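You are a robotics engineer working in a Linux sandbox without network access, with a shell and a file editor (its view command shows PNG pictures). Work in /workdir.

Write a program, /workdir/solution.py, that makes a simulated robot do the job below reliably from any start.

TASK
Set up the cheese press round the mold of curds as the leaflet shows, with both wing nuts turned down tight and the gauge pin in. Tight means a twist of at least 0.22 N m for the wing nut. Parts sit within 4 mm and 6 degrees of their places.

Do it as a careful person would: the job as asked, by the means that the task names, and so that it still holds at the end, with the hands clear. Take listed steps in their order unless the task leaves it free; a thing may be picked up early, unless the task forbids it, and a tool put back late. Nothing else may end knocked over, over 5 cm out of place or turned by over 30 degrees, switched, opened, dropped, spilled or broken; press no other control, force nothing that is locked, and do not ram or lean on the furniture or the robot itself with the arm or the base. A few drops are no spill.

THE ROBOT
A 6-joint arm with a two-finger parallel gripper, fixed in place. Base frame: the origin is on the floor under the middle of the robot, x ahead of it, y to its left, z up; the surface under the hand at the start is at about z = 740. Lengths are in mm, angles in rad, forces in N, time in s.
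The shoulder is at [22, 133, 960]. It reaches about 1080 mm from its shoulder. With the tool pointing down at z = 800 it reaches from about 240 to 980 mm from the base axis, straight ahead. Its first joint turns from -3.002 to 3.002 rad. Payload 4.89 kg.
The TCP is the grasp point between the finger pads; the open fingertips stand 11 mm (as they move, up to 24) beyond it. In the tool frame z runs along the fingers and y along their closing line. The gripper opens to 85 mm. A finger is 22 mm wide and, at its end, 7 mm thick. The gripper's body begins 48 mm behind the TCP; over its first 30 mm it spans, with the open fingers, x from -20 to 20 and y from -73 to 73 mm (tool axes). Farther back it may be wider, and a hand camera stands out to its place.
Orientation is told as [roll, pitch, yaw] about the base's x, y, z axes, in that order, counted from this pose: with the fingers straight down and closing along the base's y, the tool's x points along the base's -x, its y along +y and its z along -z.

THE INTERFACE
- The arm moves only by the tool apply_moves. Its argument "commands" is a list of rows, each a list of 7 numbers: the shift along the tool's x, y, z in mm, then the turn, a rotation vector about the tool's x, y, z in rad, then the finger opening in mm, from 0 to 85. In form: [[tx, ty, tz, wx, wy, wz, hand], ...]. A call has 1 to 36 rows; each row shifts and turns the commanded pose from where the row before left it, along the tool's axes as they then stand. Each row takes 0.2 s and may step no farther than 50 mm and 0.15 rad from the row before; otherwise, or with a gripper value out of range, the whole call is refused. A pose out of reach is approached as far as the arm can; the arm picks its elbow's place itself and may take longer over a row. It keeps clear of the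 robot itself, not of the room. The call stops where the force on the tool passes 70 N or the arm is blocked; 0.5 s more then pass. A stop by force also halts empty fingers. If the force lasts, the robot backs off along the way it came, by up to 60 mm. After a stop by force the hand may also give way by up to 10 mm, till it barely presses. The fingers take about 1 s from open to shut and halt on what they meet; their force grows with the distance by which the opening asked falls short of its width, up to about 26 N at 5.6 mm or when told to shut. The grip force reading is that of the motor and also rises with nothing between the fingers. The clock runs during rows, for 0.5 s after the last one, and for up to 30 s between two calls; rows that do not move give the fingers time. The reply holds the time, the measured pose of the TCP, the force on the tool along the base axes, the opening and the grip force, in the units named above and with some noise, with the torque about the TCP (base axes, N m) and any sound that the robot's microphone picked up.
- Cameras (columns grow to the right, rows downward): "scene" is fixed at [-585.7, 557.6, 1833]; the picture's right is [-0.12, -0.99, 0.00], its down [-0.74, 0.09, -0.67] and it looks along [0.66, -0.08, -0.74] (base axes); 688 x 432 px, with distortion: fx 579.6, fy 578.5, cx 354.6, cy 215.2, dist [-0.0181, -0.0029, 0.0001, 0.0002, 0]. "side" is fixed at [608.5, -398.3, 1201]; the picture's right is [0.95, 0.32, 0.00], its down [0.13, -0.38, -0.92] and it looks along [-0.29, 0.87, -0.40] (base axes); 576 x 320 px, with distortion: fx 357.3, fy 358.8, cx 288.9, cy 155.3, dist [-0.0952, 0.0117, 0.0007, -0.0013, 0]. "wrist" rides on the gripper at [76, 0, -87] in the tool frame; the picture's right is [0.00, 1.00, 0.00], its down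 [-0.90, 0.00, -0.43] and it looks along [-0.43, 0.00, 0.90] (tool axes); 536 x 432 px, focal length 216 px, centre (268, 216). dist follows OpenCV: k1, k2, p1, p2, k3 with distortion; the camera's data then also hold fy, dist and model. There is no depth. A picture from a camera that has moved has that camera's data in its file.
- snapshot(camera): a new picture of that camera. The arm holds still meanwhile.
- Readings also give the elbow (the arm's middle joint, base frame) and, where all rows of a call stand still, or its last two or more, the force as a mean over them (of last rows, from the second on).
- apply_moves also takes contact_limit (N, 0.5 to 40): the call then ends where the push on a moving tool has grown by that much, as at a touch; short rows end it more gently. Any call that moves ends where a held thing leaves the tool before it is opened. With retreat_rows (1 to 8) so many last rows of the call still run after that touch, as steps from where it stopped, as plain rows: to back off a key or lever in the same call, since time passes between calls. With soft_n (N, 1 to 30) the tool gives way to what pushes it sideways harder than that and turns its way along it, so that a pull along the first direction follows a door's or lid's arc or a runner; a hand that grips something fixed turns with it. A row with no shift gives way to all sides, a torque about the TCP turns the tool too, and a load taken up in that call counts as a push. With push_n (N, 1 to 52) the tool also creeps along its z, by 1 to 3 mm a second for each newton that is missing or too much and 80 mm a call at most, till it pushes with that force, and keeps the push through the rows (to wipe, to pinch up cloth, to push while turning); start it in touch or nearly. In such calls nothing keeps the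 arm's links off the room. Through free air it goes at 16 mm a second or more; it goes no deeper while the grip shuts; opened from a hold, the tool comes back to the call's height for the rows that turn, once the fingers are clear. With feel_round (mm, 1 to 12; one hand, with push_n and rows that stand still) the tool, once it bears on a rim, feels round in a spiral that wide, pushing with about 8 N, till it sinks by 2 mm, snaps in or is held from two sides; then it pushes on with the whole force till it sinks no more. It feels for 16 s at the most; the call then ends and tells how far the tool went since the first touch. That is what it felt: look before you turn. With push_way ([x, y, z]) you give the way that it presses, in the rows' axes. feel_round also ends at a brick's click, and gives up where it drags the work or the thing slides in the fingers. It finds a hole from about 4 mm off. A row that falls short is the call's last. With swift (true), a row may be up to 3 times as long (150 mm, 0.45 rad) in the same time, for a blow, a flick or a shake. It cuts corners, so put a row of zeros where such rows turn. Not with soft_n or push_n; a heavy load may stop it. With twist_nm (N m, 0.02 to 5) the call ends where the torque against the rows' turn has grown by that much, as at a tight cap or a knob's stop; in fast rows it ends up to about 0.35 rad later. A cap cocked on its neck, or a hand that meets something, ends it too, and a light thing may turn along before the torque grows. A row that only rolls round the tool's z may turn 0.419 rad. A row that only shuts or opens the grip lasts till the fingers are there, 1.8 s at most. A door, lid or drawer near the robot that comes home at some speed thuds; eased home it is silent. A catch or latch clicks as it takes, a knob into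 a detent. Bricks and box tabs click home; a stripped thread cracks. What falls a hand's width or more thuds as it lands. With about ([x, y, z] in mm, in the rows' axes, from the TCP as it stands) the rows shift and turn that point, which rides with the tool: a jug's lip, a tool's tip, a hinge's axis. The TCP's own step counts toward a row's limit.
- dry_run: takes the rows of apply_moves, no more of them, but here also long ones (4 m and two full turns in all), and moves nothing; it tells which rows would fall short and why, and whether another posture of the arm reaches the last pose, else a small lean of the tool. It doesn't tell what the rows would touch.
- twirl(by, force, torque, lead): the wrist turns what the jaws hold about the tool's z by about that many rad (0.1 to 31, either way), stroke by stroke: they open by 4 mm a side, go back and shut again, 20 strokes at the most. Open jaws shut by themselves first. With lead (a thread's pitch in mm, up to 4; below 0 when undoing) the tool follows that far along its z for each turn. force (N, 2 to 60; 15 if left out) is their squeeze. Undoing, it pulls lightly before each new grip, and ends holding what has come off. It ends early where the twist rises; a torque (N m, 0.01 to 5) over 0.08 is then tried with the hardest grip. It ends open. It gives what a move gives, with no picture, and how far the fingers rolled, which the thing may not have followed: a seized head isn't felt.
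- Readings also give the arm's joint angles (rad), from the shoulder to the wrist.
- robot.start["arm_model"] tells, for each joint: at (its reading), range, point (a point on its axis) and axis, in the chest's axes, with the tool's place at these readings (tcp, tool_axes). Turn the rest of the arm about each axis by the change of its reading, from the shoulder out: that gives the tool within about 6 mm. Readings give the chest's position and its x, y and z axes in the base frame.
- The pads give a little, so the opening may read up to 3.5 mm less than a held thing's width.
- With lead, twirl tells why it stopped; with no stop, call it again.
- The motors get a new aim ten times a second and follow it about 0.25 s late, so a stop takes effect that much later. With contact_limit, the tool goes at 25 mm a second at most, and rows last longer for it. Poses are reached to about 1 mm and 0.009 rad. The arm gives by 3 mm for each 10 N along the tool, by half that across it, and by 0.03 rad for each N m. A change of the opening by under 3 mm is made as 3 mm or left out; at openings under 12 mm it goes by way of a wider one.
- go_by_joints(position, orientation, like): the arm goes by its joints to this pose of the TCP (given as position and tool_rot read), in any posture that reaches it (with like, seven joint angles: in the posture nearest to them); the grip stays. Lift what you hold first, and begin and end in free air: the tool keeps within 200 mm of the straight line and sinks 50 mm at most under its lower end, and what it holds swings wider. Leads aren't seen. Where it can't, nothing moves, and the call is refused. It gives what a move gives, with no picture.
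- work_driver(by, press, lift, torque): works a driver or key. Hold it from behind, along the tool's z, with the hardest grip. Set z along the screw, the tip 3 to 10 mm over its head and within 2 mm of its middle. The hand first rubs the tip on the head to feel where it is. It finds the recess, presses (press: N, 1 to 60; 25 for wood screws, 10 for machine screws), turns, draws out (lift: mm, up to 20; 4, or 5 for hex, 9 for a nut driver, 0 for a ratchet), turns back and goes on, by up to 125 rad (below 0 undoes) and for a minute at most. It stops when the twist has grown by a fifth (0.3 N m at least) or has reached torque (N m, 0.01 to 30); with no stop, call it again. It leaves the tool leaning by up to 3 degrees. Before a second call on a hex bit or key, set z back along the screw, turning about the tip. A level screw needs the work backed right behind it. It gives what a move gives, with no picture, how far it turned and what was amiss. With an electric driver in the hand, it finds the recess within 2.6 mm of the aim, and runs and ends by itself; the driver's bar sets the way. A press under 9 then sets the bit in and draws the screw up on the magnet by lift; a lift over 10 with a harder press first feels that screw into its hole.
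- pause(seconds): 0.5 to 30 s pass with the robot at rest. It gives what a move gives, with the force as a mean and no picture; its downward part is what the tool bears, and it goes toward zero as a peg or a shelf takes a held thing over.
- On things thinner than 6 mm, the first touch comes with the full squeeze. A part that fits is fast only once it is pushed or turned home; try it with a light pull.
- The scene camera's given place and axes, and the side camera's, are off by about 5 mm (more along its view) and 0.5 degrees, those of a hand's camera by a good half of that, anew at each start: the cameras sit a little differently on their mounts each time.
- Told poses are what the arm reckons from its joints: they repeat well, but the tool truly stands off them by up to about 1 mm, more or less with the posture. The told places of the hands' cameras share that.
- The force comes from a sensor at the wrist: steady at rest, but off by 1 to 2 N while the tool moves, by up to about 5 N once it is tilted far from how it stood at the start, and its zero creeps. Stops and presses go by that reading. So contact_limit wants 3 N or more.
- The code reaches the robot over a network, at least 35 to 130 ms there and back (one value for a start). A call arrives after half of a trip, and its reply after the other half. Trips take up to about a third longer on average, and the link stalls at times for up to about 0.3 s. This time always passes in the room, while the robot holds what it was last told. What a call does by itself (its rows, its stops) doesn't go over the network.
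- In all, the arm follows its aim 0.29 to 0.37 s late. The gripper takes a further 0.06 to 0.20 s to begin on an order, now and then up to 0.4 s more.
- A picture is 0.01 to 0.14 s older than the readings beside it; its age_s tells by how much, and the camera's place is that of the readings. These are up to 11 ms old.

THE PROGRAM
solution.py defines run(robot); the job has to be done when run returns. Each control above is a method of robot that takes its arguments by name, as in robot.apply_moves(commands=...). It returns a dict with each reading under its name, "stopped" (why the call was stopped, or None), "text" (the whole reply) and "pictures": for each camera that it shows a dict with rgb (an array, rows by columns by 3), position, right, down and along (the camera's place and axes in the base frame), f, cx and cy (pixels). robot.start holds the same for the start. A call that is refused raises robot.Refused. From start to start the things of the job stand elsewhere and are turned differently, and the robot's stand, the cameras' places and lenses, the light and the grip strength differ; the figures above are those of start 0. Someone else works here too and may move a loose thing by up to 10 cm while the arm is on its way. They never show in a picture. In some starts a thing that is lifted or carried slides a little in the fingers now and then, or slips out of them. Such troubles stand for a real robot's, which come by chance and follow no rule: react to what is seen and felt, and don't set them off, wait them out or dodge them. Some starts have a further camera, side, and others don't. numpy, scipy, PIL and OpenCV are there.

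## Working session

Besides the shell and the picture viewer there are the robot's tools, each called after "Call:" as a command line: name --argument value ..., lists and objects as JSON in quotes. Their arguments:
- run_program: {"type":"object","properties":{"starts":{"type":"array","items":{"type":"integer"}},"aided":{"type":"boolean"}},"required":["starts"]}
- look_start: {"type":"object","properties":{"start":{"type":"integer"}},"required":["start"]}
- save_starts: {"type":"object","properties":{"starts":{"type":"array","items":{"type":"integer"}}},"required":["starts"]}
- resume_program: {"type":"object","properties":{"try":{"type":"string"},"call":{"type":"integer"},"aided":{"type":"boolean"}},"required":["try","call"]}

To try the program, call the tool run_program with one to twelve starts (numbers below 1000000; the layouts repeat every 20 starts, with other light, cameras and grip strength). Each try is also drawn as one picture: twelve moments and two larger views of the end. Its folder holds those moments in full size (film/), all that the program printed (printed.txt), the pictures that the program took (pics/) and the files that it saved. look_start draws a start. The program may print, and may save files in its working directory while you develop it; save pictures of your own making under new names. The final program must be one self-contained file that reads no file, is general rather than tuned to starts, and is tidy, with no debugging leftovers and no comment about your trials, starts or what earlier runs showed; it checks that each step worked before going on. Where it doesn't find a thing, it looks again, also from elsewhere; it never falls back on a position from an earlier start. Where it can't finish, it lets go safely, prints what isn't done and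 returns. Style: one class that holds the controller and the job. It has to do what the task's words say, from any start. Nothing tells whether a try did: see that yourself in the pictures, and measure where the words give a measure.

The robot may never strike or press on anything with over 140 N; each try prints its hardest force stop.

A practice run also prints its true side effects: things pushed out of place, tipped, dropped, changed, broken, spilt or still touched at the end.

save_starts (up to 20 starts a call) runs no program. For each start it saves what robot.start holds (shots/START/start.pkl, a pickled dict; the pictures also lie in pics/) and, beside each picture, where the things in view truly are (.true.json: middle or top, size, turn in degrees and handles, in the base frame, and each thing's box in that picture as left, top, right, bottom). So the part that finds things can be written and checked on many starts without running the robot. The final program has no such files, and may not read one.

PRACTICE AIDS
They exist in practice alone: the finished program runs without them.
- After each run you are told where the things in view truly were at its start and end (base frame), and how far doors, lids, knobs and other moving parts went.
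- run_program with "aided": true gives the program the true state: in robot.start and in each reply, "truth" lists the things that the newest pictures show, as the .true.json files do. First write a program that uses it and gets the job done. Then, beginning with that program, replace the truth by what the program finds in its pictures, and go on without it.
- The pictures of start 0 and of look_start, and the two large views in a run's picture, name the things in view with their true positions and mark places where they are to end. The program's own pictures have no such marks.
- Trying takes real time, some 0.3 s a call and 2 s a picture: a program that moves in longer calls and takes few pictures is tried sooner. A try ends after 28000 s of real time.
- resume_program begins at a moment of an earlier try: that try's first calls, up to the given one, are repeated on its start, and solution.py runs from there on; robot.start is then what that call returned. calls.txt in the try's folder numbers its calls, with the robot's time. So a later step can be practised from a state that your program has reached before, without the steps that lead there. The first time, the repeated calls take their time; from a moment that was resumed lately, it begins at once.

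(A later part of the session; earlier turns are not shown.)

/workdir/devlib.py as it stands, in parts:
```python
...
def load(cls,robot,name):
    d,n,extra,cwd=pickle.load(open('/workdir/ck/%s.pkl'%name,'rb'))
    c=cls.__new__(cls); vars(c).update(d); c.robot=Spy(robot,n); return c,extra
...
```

```bash
cd /workdir && cat src/7_hands.py devlib.py t3.py build.py
```

```text
    # ------------------------------------------------------------------------ taking things

    def grasps(self, thing):
        """The free ways to take a thing, best first."""
        everything, found = self.obstacles(thing), []
        points = everything[np.linalg.norm(everything - thing.pose[:3, 3], axis=1) < 260]
        small = thing.kind in SMALL
        for way, twist in product(PINCHES[thing.kind], np.radians(np.arange(-180, 180, 15)) if small else [0]):
            frame = thing.pose @ way.frame @ pose(axes=turn(twist * Y))
            slope = np.arcsin(np.clip(frame[2, 1], -1, 1))
            skew = np.clip(slope, -0.33, 0.33) if thing.kind == "nut" and way.direct else 0.0
            axes = turn(skew * unit(np.cross(Z, frame[:3, 1]))) @ frame[:3, :3]
            lean = angle_between(axes[:, 2], -Z)
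            if lean > 0.85 or small and abs(slope - skew) > 0.45:
                continue
            for aside, play in product((0, 4, -4) if small else [0], (12, 7)):
                beyond = way.depth + way.width / 2 * abs(np.sin(skew))
                tool = pose(frame[:3, 3] - axes @ (aside, 0, fingertip(way.width) - beyond), axes)
                openings = (way.width, way.width + play)
                short = max(0, 0.6 - min(self.headroom(tool, w) for w in openings)) / np.cos(lean)
                if short > way.depth - 0.3:
                    continue
                tool = tool @ pose(-short * Z)
                gap = min(self.clearance(tool @ pose(-back * Z), openings[1], points) for back in (0, 20))
                if gap > 1.0:
                    cost = (lean + 0.7 * abs(twist) * way.direct + 0.25 * max(0, 3 - way.depth + short)
                            + 0.2 * max(0, 6 - gap) + 0.03 * max(0, 18 - gap) + 0.03 * abs(aside) + 0.15 * (play < 12)
                            + 0.02 * abs(way.frame[0, 3]) * thing.kind.endswith("bar")
                            + 0.05 * angle_between(-axes[:, 0], tool[:3, 3] * (1, 1, 0)))
                    found.append(SimpleNamespace(tool=tool, width=way.width, opening=openings[1],
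                                                 direct=way.direct, cost=cost))
        for grasp in sorted(found, key=lambda grasp: grasp.cost):
            before = grasp.tool @ pose(-STANDOFF * Z)
            if (self.clearance(before, grasp.opening, points) > 1.0
                    and all(self.arm_is_free(self.posture(tool), everything) for tool in (grasp.tool, before))):
                yield grasp

    def pick(self, thing, grasp):
        """Takes a thing and lifts it a little."""
        self.opening = grasp.opening
        self.travel(grasp.tool @ pose(-STANDOFF * Z))
        before = thing.pose
        seen = self.refit(thing, [self.view()], (2, 2, 0.1, 0.01, 0.01, 0.03))
        moved = thing.pose[:3, 3] - before[:3, 3]
        log('pre', thing.kind, seen, moved)
        if seen < 0.25 or np.linalg.norm(moved) > 3:
            raise Setback(f"the {thing.kind} is no longer where it was")
        goal = shifted(grasp.tool, moved)
        if self.feel(goal[:3, 3] - 9 * goal[:3, 2] - self.tool()[:3, 3], 3.0, 5.0):
            raise Setback(f"something is in the way of the {thing.kind}")
        self.align(goal @ pose(-7 * Z))
        if self.feel(goal[:3, 3] - self.tool()[:3, 3]):
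            if np.linalg.norm(goal[:3, 3] - self.tool()[:3, 3]) > 2.5:
                raise Setback(f"something is in the way of the {thing.kind}")
            self.shift(Z)
        self.set_fingers(grasp.width - 9)
        self.held, self.grip = thing, inverse(self.tool()) @ thing.pose
        self.grip[1, 3] = (inverse(goal) @ thing.pose)[1, 3]
        self.width = self.reading["grip_width"]
        if not -3.6 < self.width - grasp.width < 2.5:
            raise Setback(f"the {thing.kind} is not properly between the fingers")
        if self.shift(30 * Z, 10.0):
            raise Setback(self.reading["stopped"])

    def let_go(self, play=12.0, back=35.0):
        """Opens the fingers and draws them back."""
        thing, tool = self.held, self.tool()
        thing.pose = tool @ self.grip
        self.held = self.grip = None
        self.set_fingers(self.width + play)
        self.shift(-back * tool[:3, 2], 12.0)

    # ------------------------------------------------------------------------ putting things in place

    def placings(self, thing, grip, width, slot):
        """Tool poses that bring a thing in this grip down to a slot, best first.

        Each comes with how far above its seat the thing has to be let go.
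        """
        points, found = self.obstacles(thing), []
        spins = (0, np.pi) if thing.kind.endswith("bar") else np.radians(np.arange(0, 360, 15))
        flips = (0, np.pi) if thing.kind in REVERSIBLE else (0,)
        for spin, flip in product(spins, flips):
            tool = slot.pose @ pose(axes=turn(spin * Z) @ turn(flip * X)) @ inverse(grip)
            joints = self.posture(tool) if tool[2, 2] < 0.25 else None
            if joints is None or self.posture(shifted(tool, (slot.drop + HOVER) * Z)) is None:
                continue
            for short in np.arange(0, max(1, slot.drop - 22), 3.0):
                raised = shifted(tool, short * Z)
                gap = min(self.clearance(raised, w, points) for w in (width, width + 12))
                if gap > 0.8 and self.arm_is_free(arm_joints(self.arm, raised, joints), points):
                    cost = (0.03 * short + 0.05 * max(0, 10 - gap) + angle_between(tool[:3, 2], -Z)
                            + 0.1 * np.abs(joints - self.joints()).max())
                    found.append(SimpleNamespace(tool=tool, short=short, cost=cost))
                    break
        return sorted(found, key=lambda placing: placing.cost)

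    def study_grip(self, view):
        """Finds how the held thing sits in the fingers now."""
        thing, tool = self.held, view.tool
        slack = (1.5, 0.3, 0.7, 0.01, 0.05, 0.01)
        frame = fit(thing.part, tool @ self.grip, [view], slack, tool[:3, :3])
        seen = agreement(thing.part, frame, [view])
        grip = inverse(tool) @ frame
        log('grip', thing.kind, seen, grip[:3, 3] - self.grip[:3, 3], np.degrees(rotvec(grip @ inverse(self.grip))))
        self.grip = grip

    def study_slot(self, slot, view):
        """Corrects a slot by the edges that are to guide the held thing."""
        view = behind(view, [(self.held.part.solids, view.tool @ self.grip)])
        was, now = [], []
        for guide in slot.guides:
            was.append(guide.pose[:3, 3])
            views = self.among([view], was[-1], self.held, self.base, guide)
            views[0].blockers.append(view.blockers[1])
            frame = fit(guide.part, guide.pose, views, (1, 1, 0.05, 1e-3, 1e-3, 0.003))
            log('guide', guide.kind, agreement(guide.part, frame, views), frame[:3, 3] - was[-1])
            now.append(frame[:3, 3])
        spin = heading(now[-1] - now[0]) - heading(was[-1] - was[0]) if len(now) > 1 else 0.0
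        slot.pose = nudged(slot.pose, np.r_[np.mean(now, 0) - np.mean(was, 0), 0, 0, spin])

    def install(self, slot):
        """Carries the held thing to its slot, lowers it in and lets go."""
        thing = self.held
        placings = self.placings(thing, self.grip, self.width, slot)
        if not placings:
            raise Setback(f"no way to bring the {thing.kind} to its place")
        placing = placings[0]
        own = inverse(slot.pose) @ placing.tool @ self.grip
        aside = 32 * placing.tool[:3, 1] * thing.kind.endswith("bar")
        self.travel(shifted(placing.tool, (slot.drop + HOVER) * Z + aside))
        view = self.view()
        self.study_grip(view)
        self.study_slot(slot, view)
        seated = slot.pose @ own @ inverse(self.grip)
        self.align(shifted(seated, (slot.drop + 8) * Z))
        enter = min(slot.drop + 3, 8)
        for offset in NEARBY:
            self.align(shifted(seated, (slot.drop + 3) * Z + offset))
            free = self.force()
            touched = self.feel(-(3 + enter) * Z)
            sunk = seated[2, 3] + slot.drop - self.tool()[2, 3]
            log('tap', thing.kind, offset, touched, sunk)
            if not touched or sunk > min(slot.drop / 2, 4):
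                break
            self.shift(4 * Z, rest=0)
        else:
            raise Setback(f"the {thing.kind} doesn't go in")
        left = self.tool()[2, 3] - seated[2, 3] - placing.short
        if not touched:
            self.send([], rest=3)
            log('side', self.force() - free)
            if left > 8:
                touched = self.feel(-(left - 6) * Z, 2.0, 5.0)
            if not touched:
                touched = self.feel(-(self.tool()[2, 3] - seated[2, 3] - (placing.short or -8)) * Z)
        self.send([], rest=3)
        log('down', thing.kind, touched, placing.short, self.tool()[2, 3] - seated[2, 3], self.force() - free)
        self.let_go()

import pickle,time,os,numpy as np,cv2
NAMES={'cheese press base':'base','whey dish':'dish','curd mold':'mold','follower disc':'follower','pusher block':'pusher','press bar':'press bar','top bar':'top bar','spring seat':'seat','press spring':'spring','brass collar':'collar','gauge pin':'pin','wing nut':'nut'}
np.set_printoptions(precision=2,suppress=True,linewidth=200)
def log(*a):
    with open('log.txt','a') as f: print(*a,file=f)
class Spy:
    def __init__(s,robot,n=0): s.r=robot; s.n=n; s.start=robot.start; s.Refused=robot.Refused; s.truth=robot.start.get('truth'); s.shots=[]; s.quiet=False
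    def __getattr__(s,name):
        f=getattr(s.r,name)
        def call(**k):
            r=f(**k); s.n+=1
            if r.get('truth'): s.truth=r['truth']
            if name!='snapshot' and 'position' in r:
                o={a:b for a,b in k.items() if a!='commands'}
                s.last=r
                log('  #%d %s n=%d %s t=%.0f p=%s r=%s F=%s M=%s w=%.1f g=%.0f j6=%.2f %s %s'%(s.n,name[:5],len(k.get('commands',[])),o or '',r['clock'],np.array(r['position']),np.degrees(r['tool_rot']).round(1),np.array(r['ft_force']),np.array(r['torque']),r['grip_width'],r['grip_force'],r['joint angles'][-1],r['stopped'] or '',{a:b for a,b in r.items() if a not in('clock','position','tool_rot','ft_force','torque','grip_width','grip_force','joint angles','elbow','chest position','chest axes','stopped','text','pictures','truth')} or ''))
            elif name=='snapshot': log('  #%d snap %s'%(s.n,k['camera']))
            return r
        return call
def save(c,name,**extra):
    d={k:v for k,v in vars(c).items() if k!='robot'}
    pickle.dump((d,c.robot.n,extra,os.getcwd()),open('/workdir/ck/%s.pkl'%name,'wb')); print('ck',name,c.robot.n)
def load(cls,robot,name):
    d,n,extra,cwd=pickle.load(open('/workdir/ck/%s.pkl'%name,'rb'))
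    c=cls.__new__(cls); vars(c).update(d); c.robot=Spy(robot,n); return c,extra
def tru(c,kind):
    return [(x['centre'],x['yaw'],x['tilt']) for x in c.robot.truth if NAMES.get(x['name'])==kind]
import sys; sys.path.insert(0,"/workdir")
from devlib import *
def thing(kind,frame): return SimpleNamespace(kind=kind,part=PARTS[kind],pose=frame,placed=False)
def setup(robot):
    c=CheesePress(Spy(robot))
    for x in robot.start['truth']:
        k=NAMES.get(x['name'])
        if k: c.things.append(thing(k,pose(np.array(x['centre'])-(75*Z if k=='base' else 0),turn(Z*np.radians(x['yaw'])))))
    c.base=[t for t in c.things if t.kind=='base'][0]
    if c.base.pose[0,0]<0: c.base.pose=c.base.pose@pose(axes=turn(np.pi*Z))
    B=c.base.pose; u,v=B[:3,0],B[:3,1]; yaw=heading(v); P=B[:3,3]*[1,1,0]
    pin=[t for t in c.things if t.kind=='pin'][0]
    R=turn(-np.pi/4*Z)
    c.mat=thing('mat',pose(pin.pose[:3,3]*[1,1,0]-R@[375,-99,-752],R))
    c.things.append(thing('stand',pose(pin.pose[:3,3]*[1,1,0]+759*Z)))
    c.things.append(thing('leaflet',c.mat.pose@pose([-110,195,-12],turn(-.52*X))))
    views=[];ms=[]
    for du,dv,z,dy,pit in ((0,-70,1060,0,-.4),(0,-70,1060,0,.35),(0,-70,1060,1.5,0),(0,-70,1060,-1.5,0)):
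        c.travel(pose(P+du*u+dv*v+z*Z,tool_axes(yaw+dy,pit)))
        p=c.snap(); ms.append(inverse(c.tool())@told_camera(p)); views.append(p)
    m=np.mean(ms,0); c.mount=pose(m[:3,3],Rotation.from_matrix(m[:3,:3]).as_matrix())
    views=[c.view(p) for p in views]
    c.mount_error=calibrate(views,c.base)
    print(c.mount_error[:3,3],rotvec(c.mount_error)*100,c.base.pose[:3,3])
    return c
def slot(c,kind,guides,at,z,drop):
    p=np.array(at,float); p[2]=c.base.pose[2,3]+z
    return SimpleNamespace(pose=pose(p,turn(Z*heading(c.base.pose[:3,0]))),drop=drop,guides=guides)
def do(c,t,s):
    a=c.refit(t,c.look_at(t.pose[:3,3])); log('look',t.kind,a,t.pose[:3,3],np.degrees(angle_between(t.pose[:3,2],Z)))
    if angle_between(t.pose[:3,2],Z)<.08:
        t.pose=pose([*t.pose[:2,3],c.floor(t.pose[:3,3][None])[0]-t.part.skin[:,2].min()],swing(t.pose[:3,2],Z)@t.pose[:3,:3])
    g=next(c.grasps(t)); c.pick(t,g); c.install(s); t.placed=True
    e=t.pose
    a=c.refit(t,c.look_at(t.pose[:3,3],((0,55),(0,-55))))
    print(t.kind,round(a,2),'rel',carry(inverse(c.base.pose),t.pose[:3,3]),'tilt',np.degrees(angle_between(t.pose[:3,2],Z)).round(1),'expected',carry(inverse(c.base.pose),e[:3,3]),tru(c,t.kind))
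    save(c,t.kind.replace(' ','')+'_2')
def rod(c,side): return thing('rod',c.base.pose@pose([side*ROD_X,0,ROD_TOP]))
def run(robot):
    c,_=load(CheesePress,robot,'pusher_2')
    g=lambda k:[t for t in c.things if t.kind==k and not t.placed][0]
    try:
        for k,z,h in (('press bar',100,8),('seat',112,4),('spring',132,16),('top bar',154,6),('collar',164,4)):
            for sides in ([(-1,1)] if 'bar' in k else [(1,),(-1,)]):
                rods=[rod(c,s) for s in sides]
                do(c,g(k),slot(c,k,rods,np.mean([r.pose[:3,3] for r in rods],0),z,176+h-z))
    except Setback as e: print('SETBACK',e)
import glob,sys
src=''.join(open(f).read() for f in sorted(glob.glob('/workdir/src/[0-9]_*.py')))
src=src.rstrip()+'\n'
open('/workdir/core.py','w').write(src)
if len(sys.argv)>1:
    open('/workdir/solution.py','w').write(src+('' if sys.argv[1]=='final' else '\n\n'+open(sys.argv[1]).read()))
```

```bash
cd /workdir && cat rv.py off.py viz.py mont.py show.sh /tmp/s1.py; cat collect.py; ls ck runs; cat tool_list.py
```

```text
"""reload pictures of a run with the calibration of a checkpoint"""
from viz import *
import viz
np.set_printoptions(precision=2,suppress=True,linewidth=200)
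def pic(path):
    j=json.load(open(path+'.json')); j['rgb']=cv2.imread(path+'.png')[:,:,::-1].copy(); return j
def state(name):
    d,n,extra,cwd=pickle.load(open('/workdir/ck/%s.pkl'%name,'rb'))
    c=CheesePress.__new__(CheesePress); vars(c).update(d); return c
def vw(c,path,w=85):
    c.reading=dict(c.reading,grip_width=w); return c.view(pic(path))
from rv import *
import time
def thing(kind,frame): return SimpleNamespace(kind=kind,part=PARTS[kind],pose=frame,placed=False)
def offline(path,ncal=4):
    d=pickle.load(open('/workdir/runs/'+path+'/shots.pkl','rb'))
    c=CheesePress(SimpleNamespace(start=d['start']))
    truth=[dict(x,kind=NAMES[x['name']]) for x in d['truth'] if x['name'] in NAMES]
    m=np.array([inverse(pose(p['reading']['position'],tool_axes(*p['reading']['tool_rot'][::-1])))@told_camera(p) for p in d['shots']]).mean(0)
    c.mount=pose(m[:3,3],Rotation.from_matrix(m[:3,:3]).as_matrix())
    b=[x for x in truth if x['kind']=='base'][0]
    c.base=thing('base',pose(np.array(b['centre'])-75*Z,turn(Z*np.radians((b['yaw']+135)%180-135))))
    c.mount_error=calibrate([c.view(p) for p in d['shots'][:ncal]],c.base)
    views=[c.view(p) for p in d['shots']]
    for v in views: v.tag=v.picture['tag']
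    c.things=[c.base]
    return c,views,truth
def near(truth,p):
    x=min(truth,key=lambda x:flat_distance(x['centre'],p)); return x['kind'],round(flat_distance(x['centre'],p),1),x['centre'][2],x['tilt']
from core import *
import core,pickle,json,glob
from mont import mont
a_=0.4307;b_=np.sqrt(1-a_*a_)
NOMINAL=pose([76.3,.4,-85.5],np.array([[0,-b_,-a_],[1,0,0],[0,-a_,b_]]))
def view_of(p,err,opening=85):
    cam=told_camera(p); tool=cam@inverse(NOMINAL)
    v=make_view(p,cam@err,[([s for i,s in enumerate(hand(opening+0)) if i not in(1,2)],tool)]); v.tool=tool; return v
def draw(v,items,centre=None,half=40,s=5,edges=False,gamma=0.7,text=None):
    if centre is None: centre=items[0][1][:3,3]
    c=project(v,np.array(centre,float)); x0,y0=(c-half).round().astype(int)
    im=np.asarray(v.picture['rgb'])[:,:,::-1]
    im=cv2.warpAffine(np.ascontiguousarray(im),np.array([[s,0,-x0*s],[0,s,-y0*s]],float),(int(2*half*s),int(2*half*s)),flags=cv2.INTER_CUBIC)
    im=(255*(im/255.)**gamma).astype(np.uint8)
    if edges:
        for p,w in zip(v.places,v.weights):
            q=((p-(x0,y0))*s).round().astype(int)
            if (q>=0).all() and (q<len(im)).all(): cv2.circle(im,tuple(map(int,q)),1,(0,int(255*w),255),-1)
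    for part,f in items:
        _,px,n=outline(part,f,v)
        if len(px)==0: continue
        w=match(v,px,n,.8)[1]
        for p,ww in zip(px,w): cv2.circle(im,tuple(map(int,((p-(x0,y0))*s).round())),1,(0,255,0) if ww>.4 else (255,0,255),-1)
    if text: cv2.putText(im,text,(3,14),0,0.45,(0,255,255),1)
    return im
NAMES={'cheese press base':'base','whey dish':'dish','curd mold':'mold','follower disc':'follower','pusher block':'pusher','press bar':'press bar','top bar':'top bar','spring seat':'seat','press spring':'spring','brass collar':'collar','gauge pin':'pin','wing nut':'nut'}
def dataset(path,n=8,fw=4):
    d=pickle.load(open(path+'/shots.pkl','rb'))
    d['truth']=[dict(x,kind=NAMES[x['name']]) for x in d['truth'] if x['name'] in NAMES]
    m=np.array([inverse(pose(p['reading']['position'],tool_axes(*p['reading']['tool_rot'][::-1])))@told_camera(p) for p in d['shots']]).mean(0)
    NOMINAL[:]=pose(m[:3,3],Rotation.from_matrix(m[:3,:3]).as_matrix())
    d['views']=[view_of(p,np.eye(4)) for p in d['shots']]
    for v in d['views']: v.tag=v.picture['tag']
    d['things']=[SimpleNamespace(kind=x['kind'],part=PARTS[x['kind']],pose=pose(np.array(x['centre'])-(75*Z if x['kind']=='base' else 0),turn(Z*np.radians(x['yaw'])))) for x in d['truth']]
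    d['err']=calibrate(d['views'][:n],[t for t in d['things'] if t.kind in('base','press bar','top bar')],fw)
    for v in d['views'][n:]: v.camera=v.camera@d['err']
    return d
def hough(frame,views,rs,zs):
    H=np.zeros((len(zs),len(rs)))
    for i,z in enumerate(zs):
        for j,r in enumerate(rs):
            part=SimpleNamespace(solids=[],edges=circle(r,z,max(r/7,1)),step=2)
            H[i,j]=agreement(part,frame,views,0.5)
    return H
def top(v,frame,xr,yr,res=1.0):
    Xg,Yg=np.meshgrid(np.arange(*xr,res),np.arange(yr[1],yr[0],-res))
    P=carry(frame,np.stack([Xg,Yg,0*Xg],-1)); uv=project(v,P).astype(np.float32)
    im=cv2.remap(np.asarray(v.picture['rgb'])[:,:,::-1].copy(),uv[...,0],uv[...,1],cv2.INTER_CUBIC)
    m=visible(v,P.reshape(-1,3)).reshape(Xg.shape)
    return im,m,np.linalg.norm(P-v.camera[:3,3],axis=-1)
import cv2,numpy as np,glob,sys
def mont(files,out,cols=4,crop=None,s=1.0,label=True):
    ims=[]
    for x in files:
        im=cv2.imread(x) if isinstance(x,str) else x
        if crop: im=im[crop[1]:crop[3],crop[0]:crop[2]]
        im=cv2.resize(im,None,fx=s,fy=s,interpolation=cv2.INTER_CUBIC if s>1 else cv2.INTER_AREA)
        if label and isinstance(x,str): cv2.putText(im,x.split('/')[-1][:-4],(3,14),0,0.5,(0,255,255),1)
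        ims.append(im)
    h=max(i.shape[0] for i in ims);w=max(i.shape[1] for i in ims)
    ims=[cv2.copyMakeBorder(i,0,h-i.shape[0],0,w-i.shape[1],0) for i in ims]
    while len(ims)%cols: ims.append(np.zeros_like(ims[0]))
    cv2.imwrite(out,np.vstack([np.hstack(ims[i:i+cols]) for i in range(0,len(ims),cols)]))
#!/bin/bash
# show.sh run [pattern]: the log without plain moves
grep -v '^  #' runs/$1*/log.txt | cut -c1-200
import sys; sys.path.insert(0,'/workdir')
from off import *
for r in sys.argv[1:]:
    c,views,truth=offline(r); S=[v for v in views if v.tag=='survey']
    f=likely_poses('mat',S,chart(c.base.pose@pose([0,-40,0]),(520,240),4.),752)[0]
    c.mat=make_thing('mat',fit(PARTS['mat'],f,S,LEVEL,reaches=(4,3,2,1.4,1))); print('mat',agreement(c.mat.part,c.mat.pose,S))
    area=chart(c.mat.pose@pose([0,-40,0]),(520,200))
    mask=lambda:[behind(v,[(t.part.solids,t.pose) for t in c.things]) for v in S]
    for k in ('dish','mold','follower','press bar','top bar','pusher','pin'):
        t=time.time(); L=likely_poses(k,mask(),area,752)
        T=[c.identify(k,c.best_views(S,f[:3,3]+8*Z,6) or S,f,6) for f in L]
        print(k,[(*near(truth,x.pose[:3,3])[:2],round(x.seen,2)) for x in T],round(time.time()-t,1))
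        c.things.append(max(T,key=lambda x:x.seen))
    c.things.append(make_thing('stand',shifted(c.things[-1].pose,-33*Z)))
    for p,s in likely_places(mask(),area,756)[:22]:
        t=time.time(); vs=c.best_views(S,p+756*Z)
        if not vs: continue
        T=[c.identify(k,vs,pose(p),8) for k in SMALL]; b=max(T,key=lambda x:x.evidence)
        print(near(truth,p),round(s,2),len(vs),'|',' '.join('%s %.2f %.0f'%(x.kind[:3],x.seen,x.evidence) for x in T),'|',b.kind,near(truth,b.pose[:3,3])[1],round(b.pose[2,3]),round(np.degrees(angle_between(b.pose[:3,2],Z))),round(time.time()-t,1))
import pickle
NAMES={'cheese press base':'base','whey dish':'dish','curd mold':'mold','follower disc':'follower','pusher block':'pusher','press bar':'press bar','top bar':'top bar','spring seat':'seat','press spring':'spring','brass collar':'collar','gauge pin':'pin','wing nut':'nut'}
def run(robot):
    import time
    c=CheesePress(robot); shots=[]; t0=time.process_time()
    for x in robot.start['truth']:
        k=NAMES.get(x['name'])
        if k: c.things.append(SimpleNamespace(kind=k,part=PARTS[k],pose=pose(np.array(x['centre'])-(79*Z if k=='base' else 0),turn(Z*np.radians(x['yaw'])))))
    B=[t for t in c.things if t.kind=='base'][0].pose
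    u=B[:3,0]*np.sign(B[0,0]); v=np.cross(Z,u); yaw=heading(v); P=B[:3,3]*[1,1,0]
    def shot(T,tag):
        if c.posture(T) is None or c.clearance(T,85,c.obstacles(),c.posture(T))<15: print('skip',tag); return
        try: c.travel(T)
        except Setback as e: print(tag,e); return
        p=dict(c.snap()); p['tag']=tag; p['reading']={k:w for k,w in c.reading.items() if k not in('pictures','text','truth')}; shots.append(p)
    for du,dv,z,dy,pit in ((0,-70,1060,0,-.4),(0,-70,1060,0,.35),(0,-70,1060,1.5,0),(0,-70,1060,-1.5,0),(-160,-80,1010,0,0),(-330,-100,950,0,0),(0,-120,1010,0,0),(200,-100,1000,0,0),(300,-10,930,0,0),(300,-130,930,0,0),(450,-130,930,0,0),(450,-10,930,0,0)):
        shot(pose(P+du*u+dv*v+z*Z,tool_axes(yaw+dy,pit)),'survey')
    for i,t in enumerate(c.things):
        if t.kind in('base','press bar','top bar','pin'): continue
        h=880 if t.kind=='mold' else 862
        for du,dv in ((0,70),(-65,-5),(65,-5)):
            shot(pose(t.pose[:3,3]*[1,1,0]+du*u+dv*v+h*Z,tool_axes(yaw)),i)
    pickle.dump(dict(shots=shots,truth=robot.start['truth'],start={k:w for k,w in robot.start.items()},end=c.reading.get('truth')),open('shots.pkl','wb'))
    print(time.process_time()-t0)
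ck:
a17.pkl
b17.pkl
c17.pkl
collar_2.pkl
dish_2.pkl
follower_2.pkl
mold_2.pkl
pressbar_2.pkl
pusher_2.pkl
seat_2.pkl
spring_2.pkl
topbar_2.pkl

runs:
002_start0
003_start0
004_start0
005_start0
006_start1
006_start17
007_start17
008_start17
009_start17
010_start17
011_start17
012_start17
013_start2
014_start2
015_start2
import json,pickle,sys
import numpy as np
for s in range(20):
    d=pickle.load(open(f'shots/{s}/start.pkl','rb'))
    T=[]
    for c in ('scene','wrist','side'):
        try:
            for x in json.load(open(f'shots/{s}/pics/000_{c}.true.json'))['things']:
                if not any(y['name']==x['name'] and y['centre']==x['centre'] for y in T): T.append(x)
        except FileNotFoundError: pass
    json.dump(T,open(f'shots/{s}/all.json','w'))
    ab={'cheese press base':'BASE','whey dish':'dish','curd mold':'mold','follower disc':'foll','pusher block':'push','press bar':'pbar','top bar':'tbar','spring seat':'seat','press spring':'spr','brass collar':'col','gauge pin':'pin','wing nut':'nut'}
    print('==',s,d['position'],len(T),round(d['pictures']['wrist']['f']),' '.join(f"{ab.get(x['name'],x['name'])}({x['centre'][0]:.0f},{x['centre'][1]:.0f},{x['centre'][2]:.0f}"+(f" y{x['yaw']:.0f}" if x['name'] in('cheese press base','press bar','top bar') else '')+(f" T{x['tilt']}" if x['tilt'] else '')+')' for x in sorted(T,key=lambda x:x['name'])))
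```

View /workdir/start0/pics/000_scene.png

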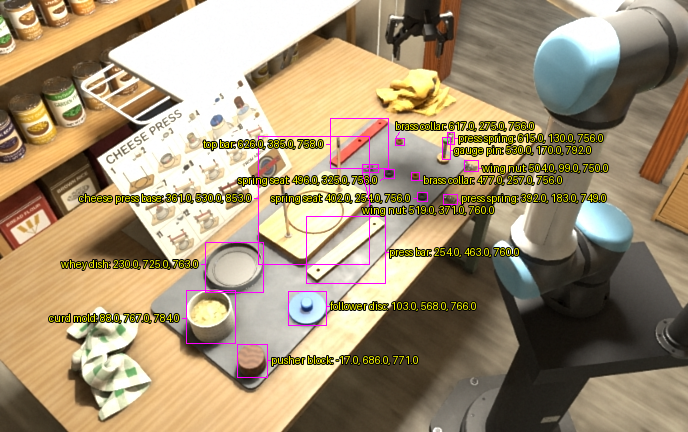

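```bash
cd /workdir && ls runs/015_start2 runs/015_start2/film; python3 -c "
import json
for x in json.load(open('shots/2/all.json')): print(x)
"
```

```text
runs/015_start2:
calls.txt
film
film.png
log.txt
pics
printed.txt
solution.py

runs/015_start2/film:
00_0s.png
01_25s.png
02_62s.png
03_92s.png
04_122s.png
05_157s.png
06_207s.png
07_260s.png
08_322s.png
09_399s.png
10_522s.png
11_623s.png
{'name': 'cheese press base', 'centre': [573.0, 582.0, 853.0], 'size': [260.0, 150.0, 202.0], 'yaw': 133.0, 'tilt': 0, 'foot_top_z': [752.0, 954.0], 'box': [259, 146, 357, 272]}
{'name': 'whey dish', 'centre': [406.0, 760.0, 763.0], 'size': [130.0, 130.0, 22.0], 'yaw': -45.0, 'tilt': 0, 'foot_top_z': [752.0, 774.0], 'box': [229, 271, 291, 318]}
{'name': 'curd mold', 'centre': [265.0, 803.0, 784.0], 'size': [90.0, 90.0, 65.0], 'yaw': -45.0, 'tilt': 0, 'foot_top_z': [752.0, 817.0], 'box': [234, 313, 283, 370]}
{'name': 'follower disc', 'centre': [293.0, 654.0, 766.0], 'size': [82.0, 82.0, 29.0], 'yaw': -45.0, 'tilt': 0, 'foot_top_z': [752.0, 781.0], 'box': [305, 303, 344, 334]}
{'name': 'pusher block', 'centre': [179.0, 679.0, 771.0], 'size': [54.0, 54.0, 38.0], 'yaw': -32.0, 'tilt': 0, 'foot_top_z': [752.0, 790.0], 'box': [320, 340, 348, 375]}
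{'name': 'press bar', 'centre': [374.0, 492.0, 760.0], 'size': [230.0, 34.0, 16.0], 'yaw': -18.0, 'tilt': 0, 'foot_top_z': [752.0, 768.0], 'box': [365, 237, 394, 311]}
{'name': 'top bar', 'centre': [802.0, 421.0, 758.0], 'size': [230.0, 28.0, 12.0], 'yaw': -45.0, 'tilt': 0, 'foot_top_z': [752.0, 764.0], 'box': [315, 150, 355, 195]}
{'name': 'spring seat', 'centre': [626.0, 173.0, 744.0], 'size': [26.0, 26.0, 8.0], 'yaw': 2.0, 'tilt': 0, 'foot_top_z': [740.0, 748.0], 'box': [437, 185, 447, 191]}
{'name': 'press spring', 'centre': [781.0, 365.0, 768.0], 'size': [18.0, 18.0, 32.0], 'yaw': -108.0, 'tilt': 0, 'foot_top_z': [752.0, 784.0], 'box': [354, 162, 360, 175]}
{'name': 'brass collar', 'centre': [780.0, 274.0, 756.0], 'size': [22.0, 22.0, 8.0], 'yaw': -148.0, 'tilt': 0, 'foot_top_z': [752.0, 760.0], 'box': [381, 162, 389, 168]}
{'name': 'spring seat', 'centre': [589.0, 308.0, 756.0], 'size': [26.0, 26.0, 8.0], 'yaw': -68.0, 'tilt': 0, 'foot_top_z': [752.0, 760.0], 'box': [400, 199, 410, 207]}
{'name': 'press spring', 'centre': [542.0, 292.0, 768.0], 'size': [18.0, 18.0, 32.0], 'yaw': 157.0, 'tilt': 0, 'foot_top_z': [752.0, 784.0], 'box': [416, 201, 423, 214]}
{'name': 'brass collar', 'centre': [621.0, 233.0, 756.0], 'size': [22.0, 22.0, 8.0], 'yaw': 60.0, 'tilt': 0, 'foot_top_z': [752.0, 760.0], 'box': [420, 187, 428, 194]}
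{'name': 'gauge pin', 'centre': [707.0, 205.0, 792.0], 'size': [18.0, 18.0, 80.0], 'yaw': -45.0, 'tilt': 0, 'foot_top_z': [752.0, 832.0], 'box': [416, 148, 423, 170]}
{'name': 'wing nut', 'centre': [663.0, 304.0, 760.0], 'size': [42.0, 17.0, 21.0], 'yaw': 31.0, 'tilt': 90, 'foot_top_z': [752.0, 769.0], 'box': [388, 182, 402, 191]}
{'name': 'wing nut', 'centre': [694.0, 447.0, 760.0], 'size': [42.0, 17.0, 21.0], 'yaw': -142.0, 'tilt': 90, 'foot_top_z': [752.0, 769.0], 'box': [334, 189, 349, 197]}
```

View /workdir/runs/015_start2/film.png

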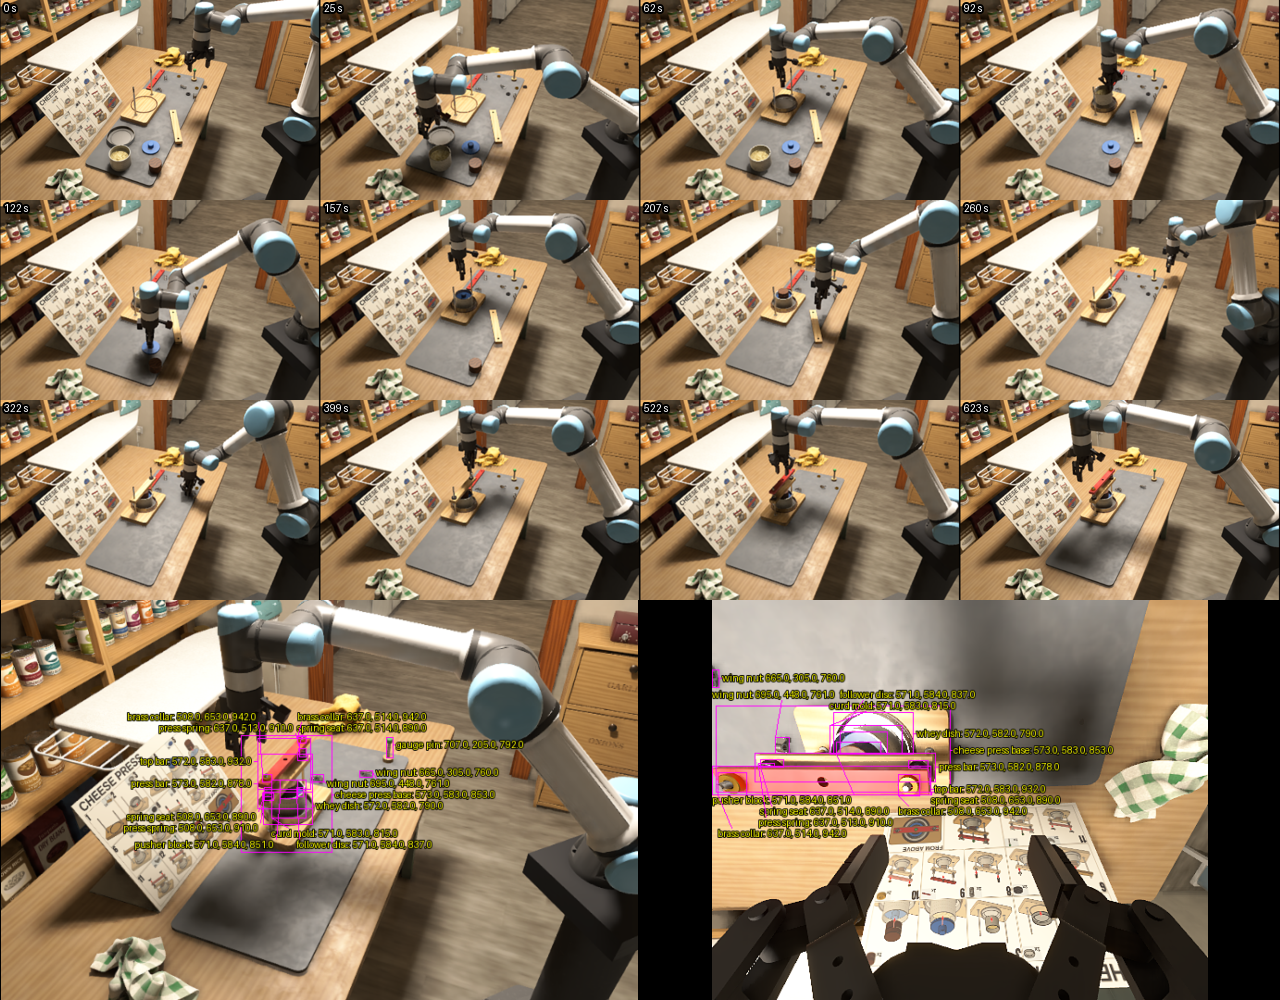

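```bash
cd /workdir && python3 tool_list.py | cut -c1-520; tail -30 runs/015_start2/log.txt | cut -c1-220
```

```text
== 0 [519.7, 272.4, 1102.9] 16 216 col(477,257,756) col(617,275,756) BASE(361,530,853 y-45) mold(88,767,784) foll(103,568,766) pin(530,170,792) pbar(254,463,760 y130) spr(615,130,756) spr(392,183,749 T90) push(-17,686,771) seat(402,254,756) seat(496,325,756) tbar(626,385,758 y-45) dish(230,725,763) nut(504,99,750 T82) nut(519,371,760 T90)
== 1 [405.0, 208.3, 1046.7] 16 216 col(637,282,756) col(706,304,756) BASE(396,566,853 y-45) mold(124,803,784) foll(87,580,764 T14) pin(566,205,792) pbar(337,422,760 y-34) spr(454,301,768) spr(554,158,768) push(6,785,768 T24) seat(675,244,753 T52) seat(598,416,756) tbar(661,421,758 y-45) dish(265,760,763) nut(445,197,749 T90) nut(648,198,749 T89)
== 2 [448.3, 341.7, 1018.5] 16 216 col(780,274,756) col(621,233,756) BASE(573,582,853 y133) mold(265,803,784) foll(293,654,766) pin(707,205,792) pbar(374,492,760 y-18) spr(781,365,768) spr(542,292,768) push(179,679,771) seat(626,173,744) seat(589,308,756) tbar(802,421,758 y-45) dish(406,760,763) nut(663,304,760 T90) nut(694,447,760 T90)
== 3 [565.6, 312.9, 1012.6] 16 216 col(643,165,744) col(679,209,744) BASE(431,601,853 y-45) mold(159,838,784) foll(123,615,764 T14) pin(601,240,792) pbar(325,495,760 y-45) spr(641,451,768) spr(576,486,768) push(215,684,771) seat(675,273,756) seat(422,264,744) tbar(697,456,758 y-45) dish(301,795,763) nut(438,324,760 T90) nut(516,332,760 T90)
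== 4 [207.5, 423.8, 1020.9] 16 216 col(618,204,756) col(545,264,756) BASE(396,566,853 y-45) mold(124,803,784) foll(147,612,766) pin(566,205,792) pbar(290,460,760 y-45) spr(491,155,756) spr(633,257,768) push(-32,744,769 T26) seat(571,320,756) seat(428,230,744) tbar(661,421,758 y-45) dish(265,760,763) nut(619,348,760 T90) nut(580,161,760 T90)
== 5 [153.0, 433.7, 1092.1] 16 216 col(506,337,756) col(674,359,756) BASE(431,672,853 y-45) mold(159,909,784) foll(127,668,762 T12) pin(601,311,792) pbar(325,566,760 y-45) spr(648,572,768) spr(462,306,756) push(58,850,771) seat(509,260,744) seat(509,448,756) tbar(762,481,758 y-129) dish(301,866,763) nut(477,399,760 T90) nut(629,387,760 T90)
== 6 [560.5, -2.8, 1100.0] 16 216 col(476,165,744) col(423,255,751 T52) BASE(431,530,853 y-45) mold(159,767,784) foll(155,562,766) pin(601,170,792) pbar(308,442,760 y-49) spr(673,141,749 T90) spr(649,297,768) push(66,637,771) seat(580,272,756) seat(749,234,744) tbar(697,385,758 y-45) dish(301,725,763) nut(640,221,760 T90) nut(601,113,760 T90)
== 7 [425.4, 309.7, 1030.1] 16 216 col(833,241,744) col(694,294,756) BASE(467,495,853 y-45) mold(194,732,784) foll(198,571,766) pin(636,134,792) pbar(361,389,760 y-45) spr(678,122,768) spr(735,214,768) push(88,656,771) seat(653,360,756) seat(659,36,744) tbar(732,350,758 y-45) dish(336,689,763) nut(516,158,750 T89) nut(730,147,749 T139)
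== 8 [185.1, 490.4, 1104.5] 16 216 col(734,423,756) col(764,479,756) BASE(467,707,853 y-45) mold(194,944,784) foll(223,795,766) pin(636,346,792) pbar(328,636,760 y-61) spr(530,431,768) spr(559,304,749 T90) push(78,805,768 T23) seat(709,520,756) seat(627,271,752 T50) tbar(728,593,758 y142) dish(336,902,763) nut(496,488,760 T90) nut(711,362,760 T90)
== 9 [403.2, 488.1, 1053.6] 16 216 col(605,259,756) col(665,272,756) BASE(537,495,853 y-45) mold(265,732,784) foll(285,459,765 T16) pin(707,134,792) pbar(484,366,760 y136) spr(594,130,756) spr(614,198,768) push(163,603,771) seat(694,395,756) seat(751,308,756) tbar(802,350,758 y-45) dish(406,690,763) nut(678,172,760 T90) nut(682,82,760 T90)
== 10 [380.6, 381.0, 1083.8] 16 216 col(687,179,756) col(762,145,744) BASE(431,460,853 y-45) mold(159,697,784) foll(164,518,766) pin(601,99,792) pbar(350,305,760 y130) spr(498,48,756) spr(687,125,768) push(19,566,766 T16) seat(508,175,756) seat(555,258,756) tbar(724,314,758 y-148) dish(301,654,763) nut(480,226,760 T90) nut(615,11,748 T90)
== 11 [261.9, 515.8, 1036.8] 16 216 col(697,274,756) col(573,326,756) BASE(502,672,853 y-45) mold(230,909,784) foll(258,760,766) pin(672,311,792) pbar(365,587,760 y-69) spr(768,460,768) spr(460,363,756) push(154,720,766 T18) seat(640,360,756) seat(732,411,756) tbar(767,527,758 y-45) dish(371,866,763) nut(660,514,760 T90) nut(549,460,760 T90)
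== 12 [575.1, 203.8, 1012.2] 16 216 col(619,343,756) col(515,385,756) BASE(502,672,853 y-45) mold(230,909,784) foll(143,727,762 T12) pin(672,311,792) pbar(363,588,760 y-51) spr(677,422,768) spr(569,362,768) push(109,894,767 T20) seat(698,381,756) seat(771,322,744) tbar(721,559,758 y3) dish(371,866,763) nut(582,406,760 T90) nut(537,288,749 T90)
== 13 [387.5, 331.3, 1101.3] 16 216 col(698,418,756) col(551,200,744) BASE(490,619,853 y-47) mold(194,873,784) foll(176,671,766) pin(636,276,792) pbar(377,524,760 y-46) spr(602,360,768) spr(489,307,756) push(53,835,767 T21) seat(479,358,756) seat(540,392,756) tbar(684,528,758 y-153) dish(336,831,763) nut(592,315,760 T90) nut(622,183,749 T90)
== 14 [405.6, 437.0, 1053.1] 16 216 col(806,213,744) col(544,287,756) BASE(502,530,853 y-45) mold(230,767,784) foll(207,527,763 T13) pin(672,170,792) pbar(395,388,760 y163) spr(674,309,768) spr(661,128,768) push(145,633,771) seat(659,378,756) seat(553,132,744) tbar(749,381,758 y-48) dish(371,725,763) nut(597,204,760 T90) nut(849,261,749 T90)
== 15 [-8.2, 436.2, 1103.2] 16 216 col(467,176,744) col(576,200,744) BASE(361,601,853 y-45) mold(88,838,784) foll(54,614,764 T14) pin(530,241,792) pbar(238,510,760 y-63) spr(639,297,768) spr(447,215,756) push(13,722,771) seat(590,331,756) seat(544,391,756) tbar(626,456,758 y-45) dish(230,796,763) nut(505,279,760 T90) nut(422,279,760 T90)
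== 16 [549.5, -110.6, 1105.8] 16 216 col(624,251,756) col(612,101,744) BASE(537,495,853 y-45) mold(265,732,784) foll(223,552,766) pin(707,134,792) pbar(444,348,760 y103) spr(687,365,768) spr(664,333,768) push(128,696,768 T22) seat(776,221,756) seat(820,242,756) tbar(802,350,758 y-45) dish(406,690,763) nut(832,159,749 T90) nut(567,142,749 T90)
== 17 [317.1, 374.4, 1075.3] 16 216 col(638,262,756) col(438,332,756) BASE(414,583,853 y-46) mold(154,871,784) foll(160,624,766) pin(566,205,792) pbar(327,425,760 y134) spr(409,241,749 T90) spr(559,416,768) push(-28,690,766 T19) seat(525,235,756) seat(396,277,753 T90) tbar(661,421,758 y-45) dish(265,760,763) nut(714,273,750 T143) nut(456,216,750)
== 18 [488.9, 336.1, 1002.6] 16 216 col(519,158,751 T90) col(511,268,756) BASE(361,601,853 y-45) mold(88,838,784) foll(117,689,766) pin(530,241,792) pbar(254,495,760 y-45) spr(566,410,768) spr(638,287,768) push(-32,783,771) seat(474,337,756) seat(381,297,752 T44) tbar(626,456,758 y-45) dish(230,796,763) nut(439,255,760 T90) nut(557,190,750 T83)
== 19 [314.8, 468.9, 1094.9] 16 216 col(471,117,744) col(544,10,744) BASE(467,424,853 y-45) mold(194,661,784) foll(200,398,764 T14) pin(636,64,792) pbar(407,265,760 y-24) spr(602,146,768) spr(787,158,768) push(60,534,767 T20) seat(496,51,744) seat(616,224,756) tbar(718,311,758 y145) dish(336,619,763) nut(602,-14,748 T90) nut(694,209,760 T90)
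  #354 apply n=2  t=587 p=[619.9 233.5 783.9] r=[ 0.1  0.1 15.9] F=[0.4 0.8 0.3] M=[-0.13  0.07  0.02] w=33.2 g=0 j6=-0.10  {"joints allow a turn about the tool's z of": [3.142, -2.793]}
  #355 apply n=7 {'contact_limit': 4.0} t=589 p=[619.8 233.5 777.3] r=[ 0.1  0.1 15.9] F=[-0.1  0.8  0.8] M=[-0.12 -0.01  0.03] w=33.2 g=0 j6=-0.10  {"joints allow a turn about the tool's z of": [3.142, -2.793]}
  #356 apply n=3  t=591 p=[619.7 233.5 777.4] r=[-0.2 -0.3 15.9] F=[-0.1  0.7  1.2] M=[-0.12 -0.06  0.  ] w=21.2 g=33 j6=-0.10  {'mean force': [-0.08, 0.62, 1.07], "joints allow a turn about the tool's z of": [3.142, -2.
  #357 apply n=4  t=592 p=[619.6 233.7 807.3] r=[ 0.1  0.  15.9] F=[0.2 0.7 0.2] M=[-0.11  0.03 -0.02] w=21.2 g=33 j6=-0.10  {"joints allow a turn about the tool's z of": [3.142, -2.793]}
  #358 apply n=18  t=598 p=[ 505.9  652.  1004.6] r=[-0.3 -0.5 -1.8] F=[0.2 0.6 0.3] M=[-0.09  0.03  0.  ] w=21.2 g=33 j6=0.83  {"joints allow a turn about the tool's z of": [2.094, -3.84]}
  #359 snap wrist
grip collar 0.5352192388481875 [-1.63  0.12  0.83] [ 0.07  1.64 -0.  ]
guide rod 0.4739540920145288 [-0.42  0.05 -0.  ]
  #360 apply n=2  t=599 p=[505.1 652.7 987.9] r=[-0.2 -1.6 -1.8] F=[0.3 0.9 0.5] M=[-0.14  0.07  0.01] w=21.2 g=33 j6=0.84  {"joints allow a turn about the tool's z of": [2.094, -3.84]}
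  #361 apply n=2  t=600 p=[504.9 652.6 983.6] r=[-0.2 -1.6 -2.3] F=[0.3 0.8 0.6] M=[-0.11  0.05  0.01] w=21.2 g=33 j6=0.85  {"joints allow a turn about the tool's z of": [2.094, -3.84]}
  #362 apply n=2  t=601 p=[504.9 652.6 983.7] r=[-0.2 -1.6 -1.8] F=[-0.1  1.   0.5] M=[-0.15 -0.01  0.01] w=21.2 g=33 j6=0.84  {"joints allow a turn about the tool's z of": [2.094, -3.84]}
  #363 apply n=11 {'contact_limit': 4.0} t=604 p=[505.9 652.4 977.5] r=[-0.2 -1.6 -1.8] F=[1.  1.  0.2] M=[-0.16  0.    0.01] w=21.2 g=33 j6=0.84 stopped in row 10: the force on the tool changed by as much as was asked; 
tap collar [0. 0. 0.] True 2.665514544522466
  #364 apply n=1  t=605 p=[505.  652.9 981.5] r=[-0.2 -1.6 -1.8] F=[ 0.   0.7 -0.3] M=[-0.11  0.01 -0.01] w=21.2 g=33 j6=0.84  {"joints allow a turn about the tool's z of": [2.094, -3.84]}
  #365 apply n=2  t=606 p=[503.5 652.4 983.6] r=[-0.2 -1.6 -1.8] F=[0.4 0.6 0.1] M=[-0.08  0.06 -0.01] w=21.2 g=33 j6=0.84  {"joints allow a turn about the tool's z of": [2.094, -3.84]}
  #366 apply n=11 {'contact_limit': 4.0} t=608 p=[503.6 652.3 979.2] r=[-0.2 -1.6 -1.8] F=[0.2 0.6 1.6] M=[-0.09  0.03  0.  ] w=21.2 g=33 j6=0.84 stopped in row 8: the force on the tool changed by as much as was asked; t
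tap collar [-1.  0.  0.] True 0.9655145445224207
  #367 apply n=1  t=609 p=[503.6 652.4 983.4] r=[-0.2 -1.6 -1.8] F=[ 0.3  0.5 -0.3] M=[-0.08  0.05  0.01] w=21.2 g=33 j6=0.84  {"joints allow a turn about the tool's z of": [2.094, -3.84]}
  #368 apply n=2  t=610 p=[505.3 651.5 983.3] r=[ 0.3 -1.8 -2.3] F=[-0.1  1.1  0. ] M=[-0.16 -0.01  0.01] w=21.2 g=33 j6=0.85  {"joints allow a turn about the tool's z of": [2.094, -3.84]}
  #369 apply n=2  t=611 p=[505.1 651.6 983.2] r=[-0.4 -2.1 -2.3] F=[0.6 1.  0.1] M=[-0.17  0.09  0.01] w=21.2 g=32 j6=0.85  {"joints allow a turn about the tool's z of": [2.094, -3.84]}
  #370 apply n=11 {'contact_limit': 4.0} t=614 p=[506.2 651.8 973.1] r=[-0.4 -2.1 -2.3] F=[0.  1.3 0.4] M=[-0.15 -0.02  0.02] w=21.2 g=32 j6=0.85 stopped in row 11: the force on the tool changed by as much as was asked; 
tap collar [ 0. -1.  0.] True 7.065514544522443
  #371 apply n=3  t=616 p=[506.1 651.7 973.4] r=[-0.2 -2.2 -2.3] F=[1.5 4.  0.3] M=[-0.07 -0.05  0.03] w=21.2 g=33 j6=0.85  {'mean force': [0.78, 2.81, 0.26], "joints allow a turn about the tool's z of": [2.094, -3.84]}
down collar True 0.0 9.234485455477511 [0.18 1.81 0.16]
  #372 apply n=3  t=617 p=[505.8 650.8 973. ] r=[-0.2 -2.2 -2.3] F=[-0.2  1.   1. ] M=[-0.14 -0.01  0.01] w=33.6 g=0 j6=0.85  {'mean force': [0.36, 1.62, 0.85], "joints allow a turn about the tool's z of": [2.094, -3.84]
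  #373 apply n=4  t=619 p=[ 503.7  651.7 1008.4] r=[-0.2 -2.2 -2.3] F=[0.1 0.4 0. ] M=[-0.05  0.01  0.  ] w=33.6 g=0 j6=0.85  {"joints allow a turn about the tool's z of": [2.094, -3.84]}
  #374 apply n=7  t=621 p=[ 546.5  611.1 1056.4] r=[ 0.1  0.2 43.1] F=[ 0.1  1.  -0.2] M=[-0.15  0.03  0.  ] w=85.2 g=0 j6=-0.03  {"joints allow a turn about the tool's z of": [2.967, -2.967]}
  #375 snap wrist
  #376 apply n=4  t=623 p=[ 470.8  691.9 1056.3] r=[-0.2  0.1 43.1] F=[0.4 0.  0.8] M=[0.   0.06 0.01] w=85.2 g=0 j6=0.12  {"joints allow a turn about the tool's z of": [2.793, -3.142]}
  #377 snap wrist
```

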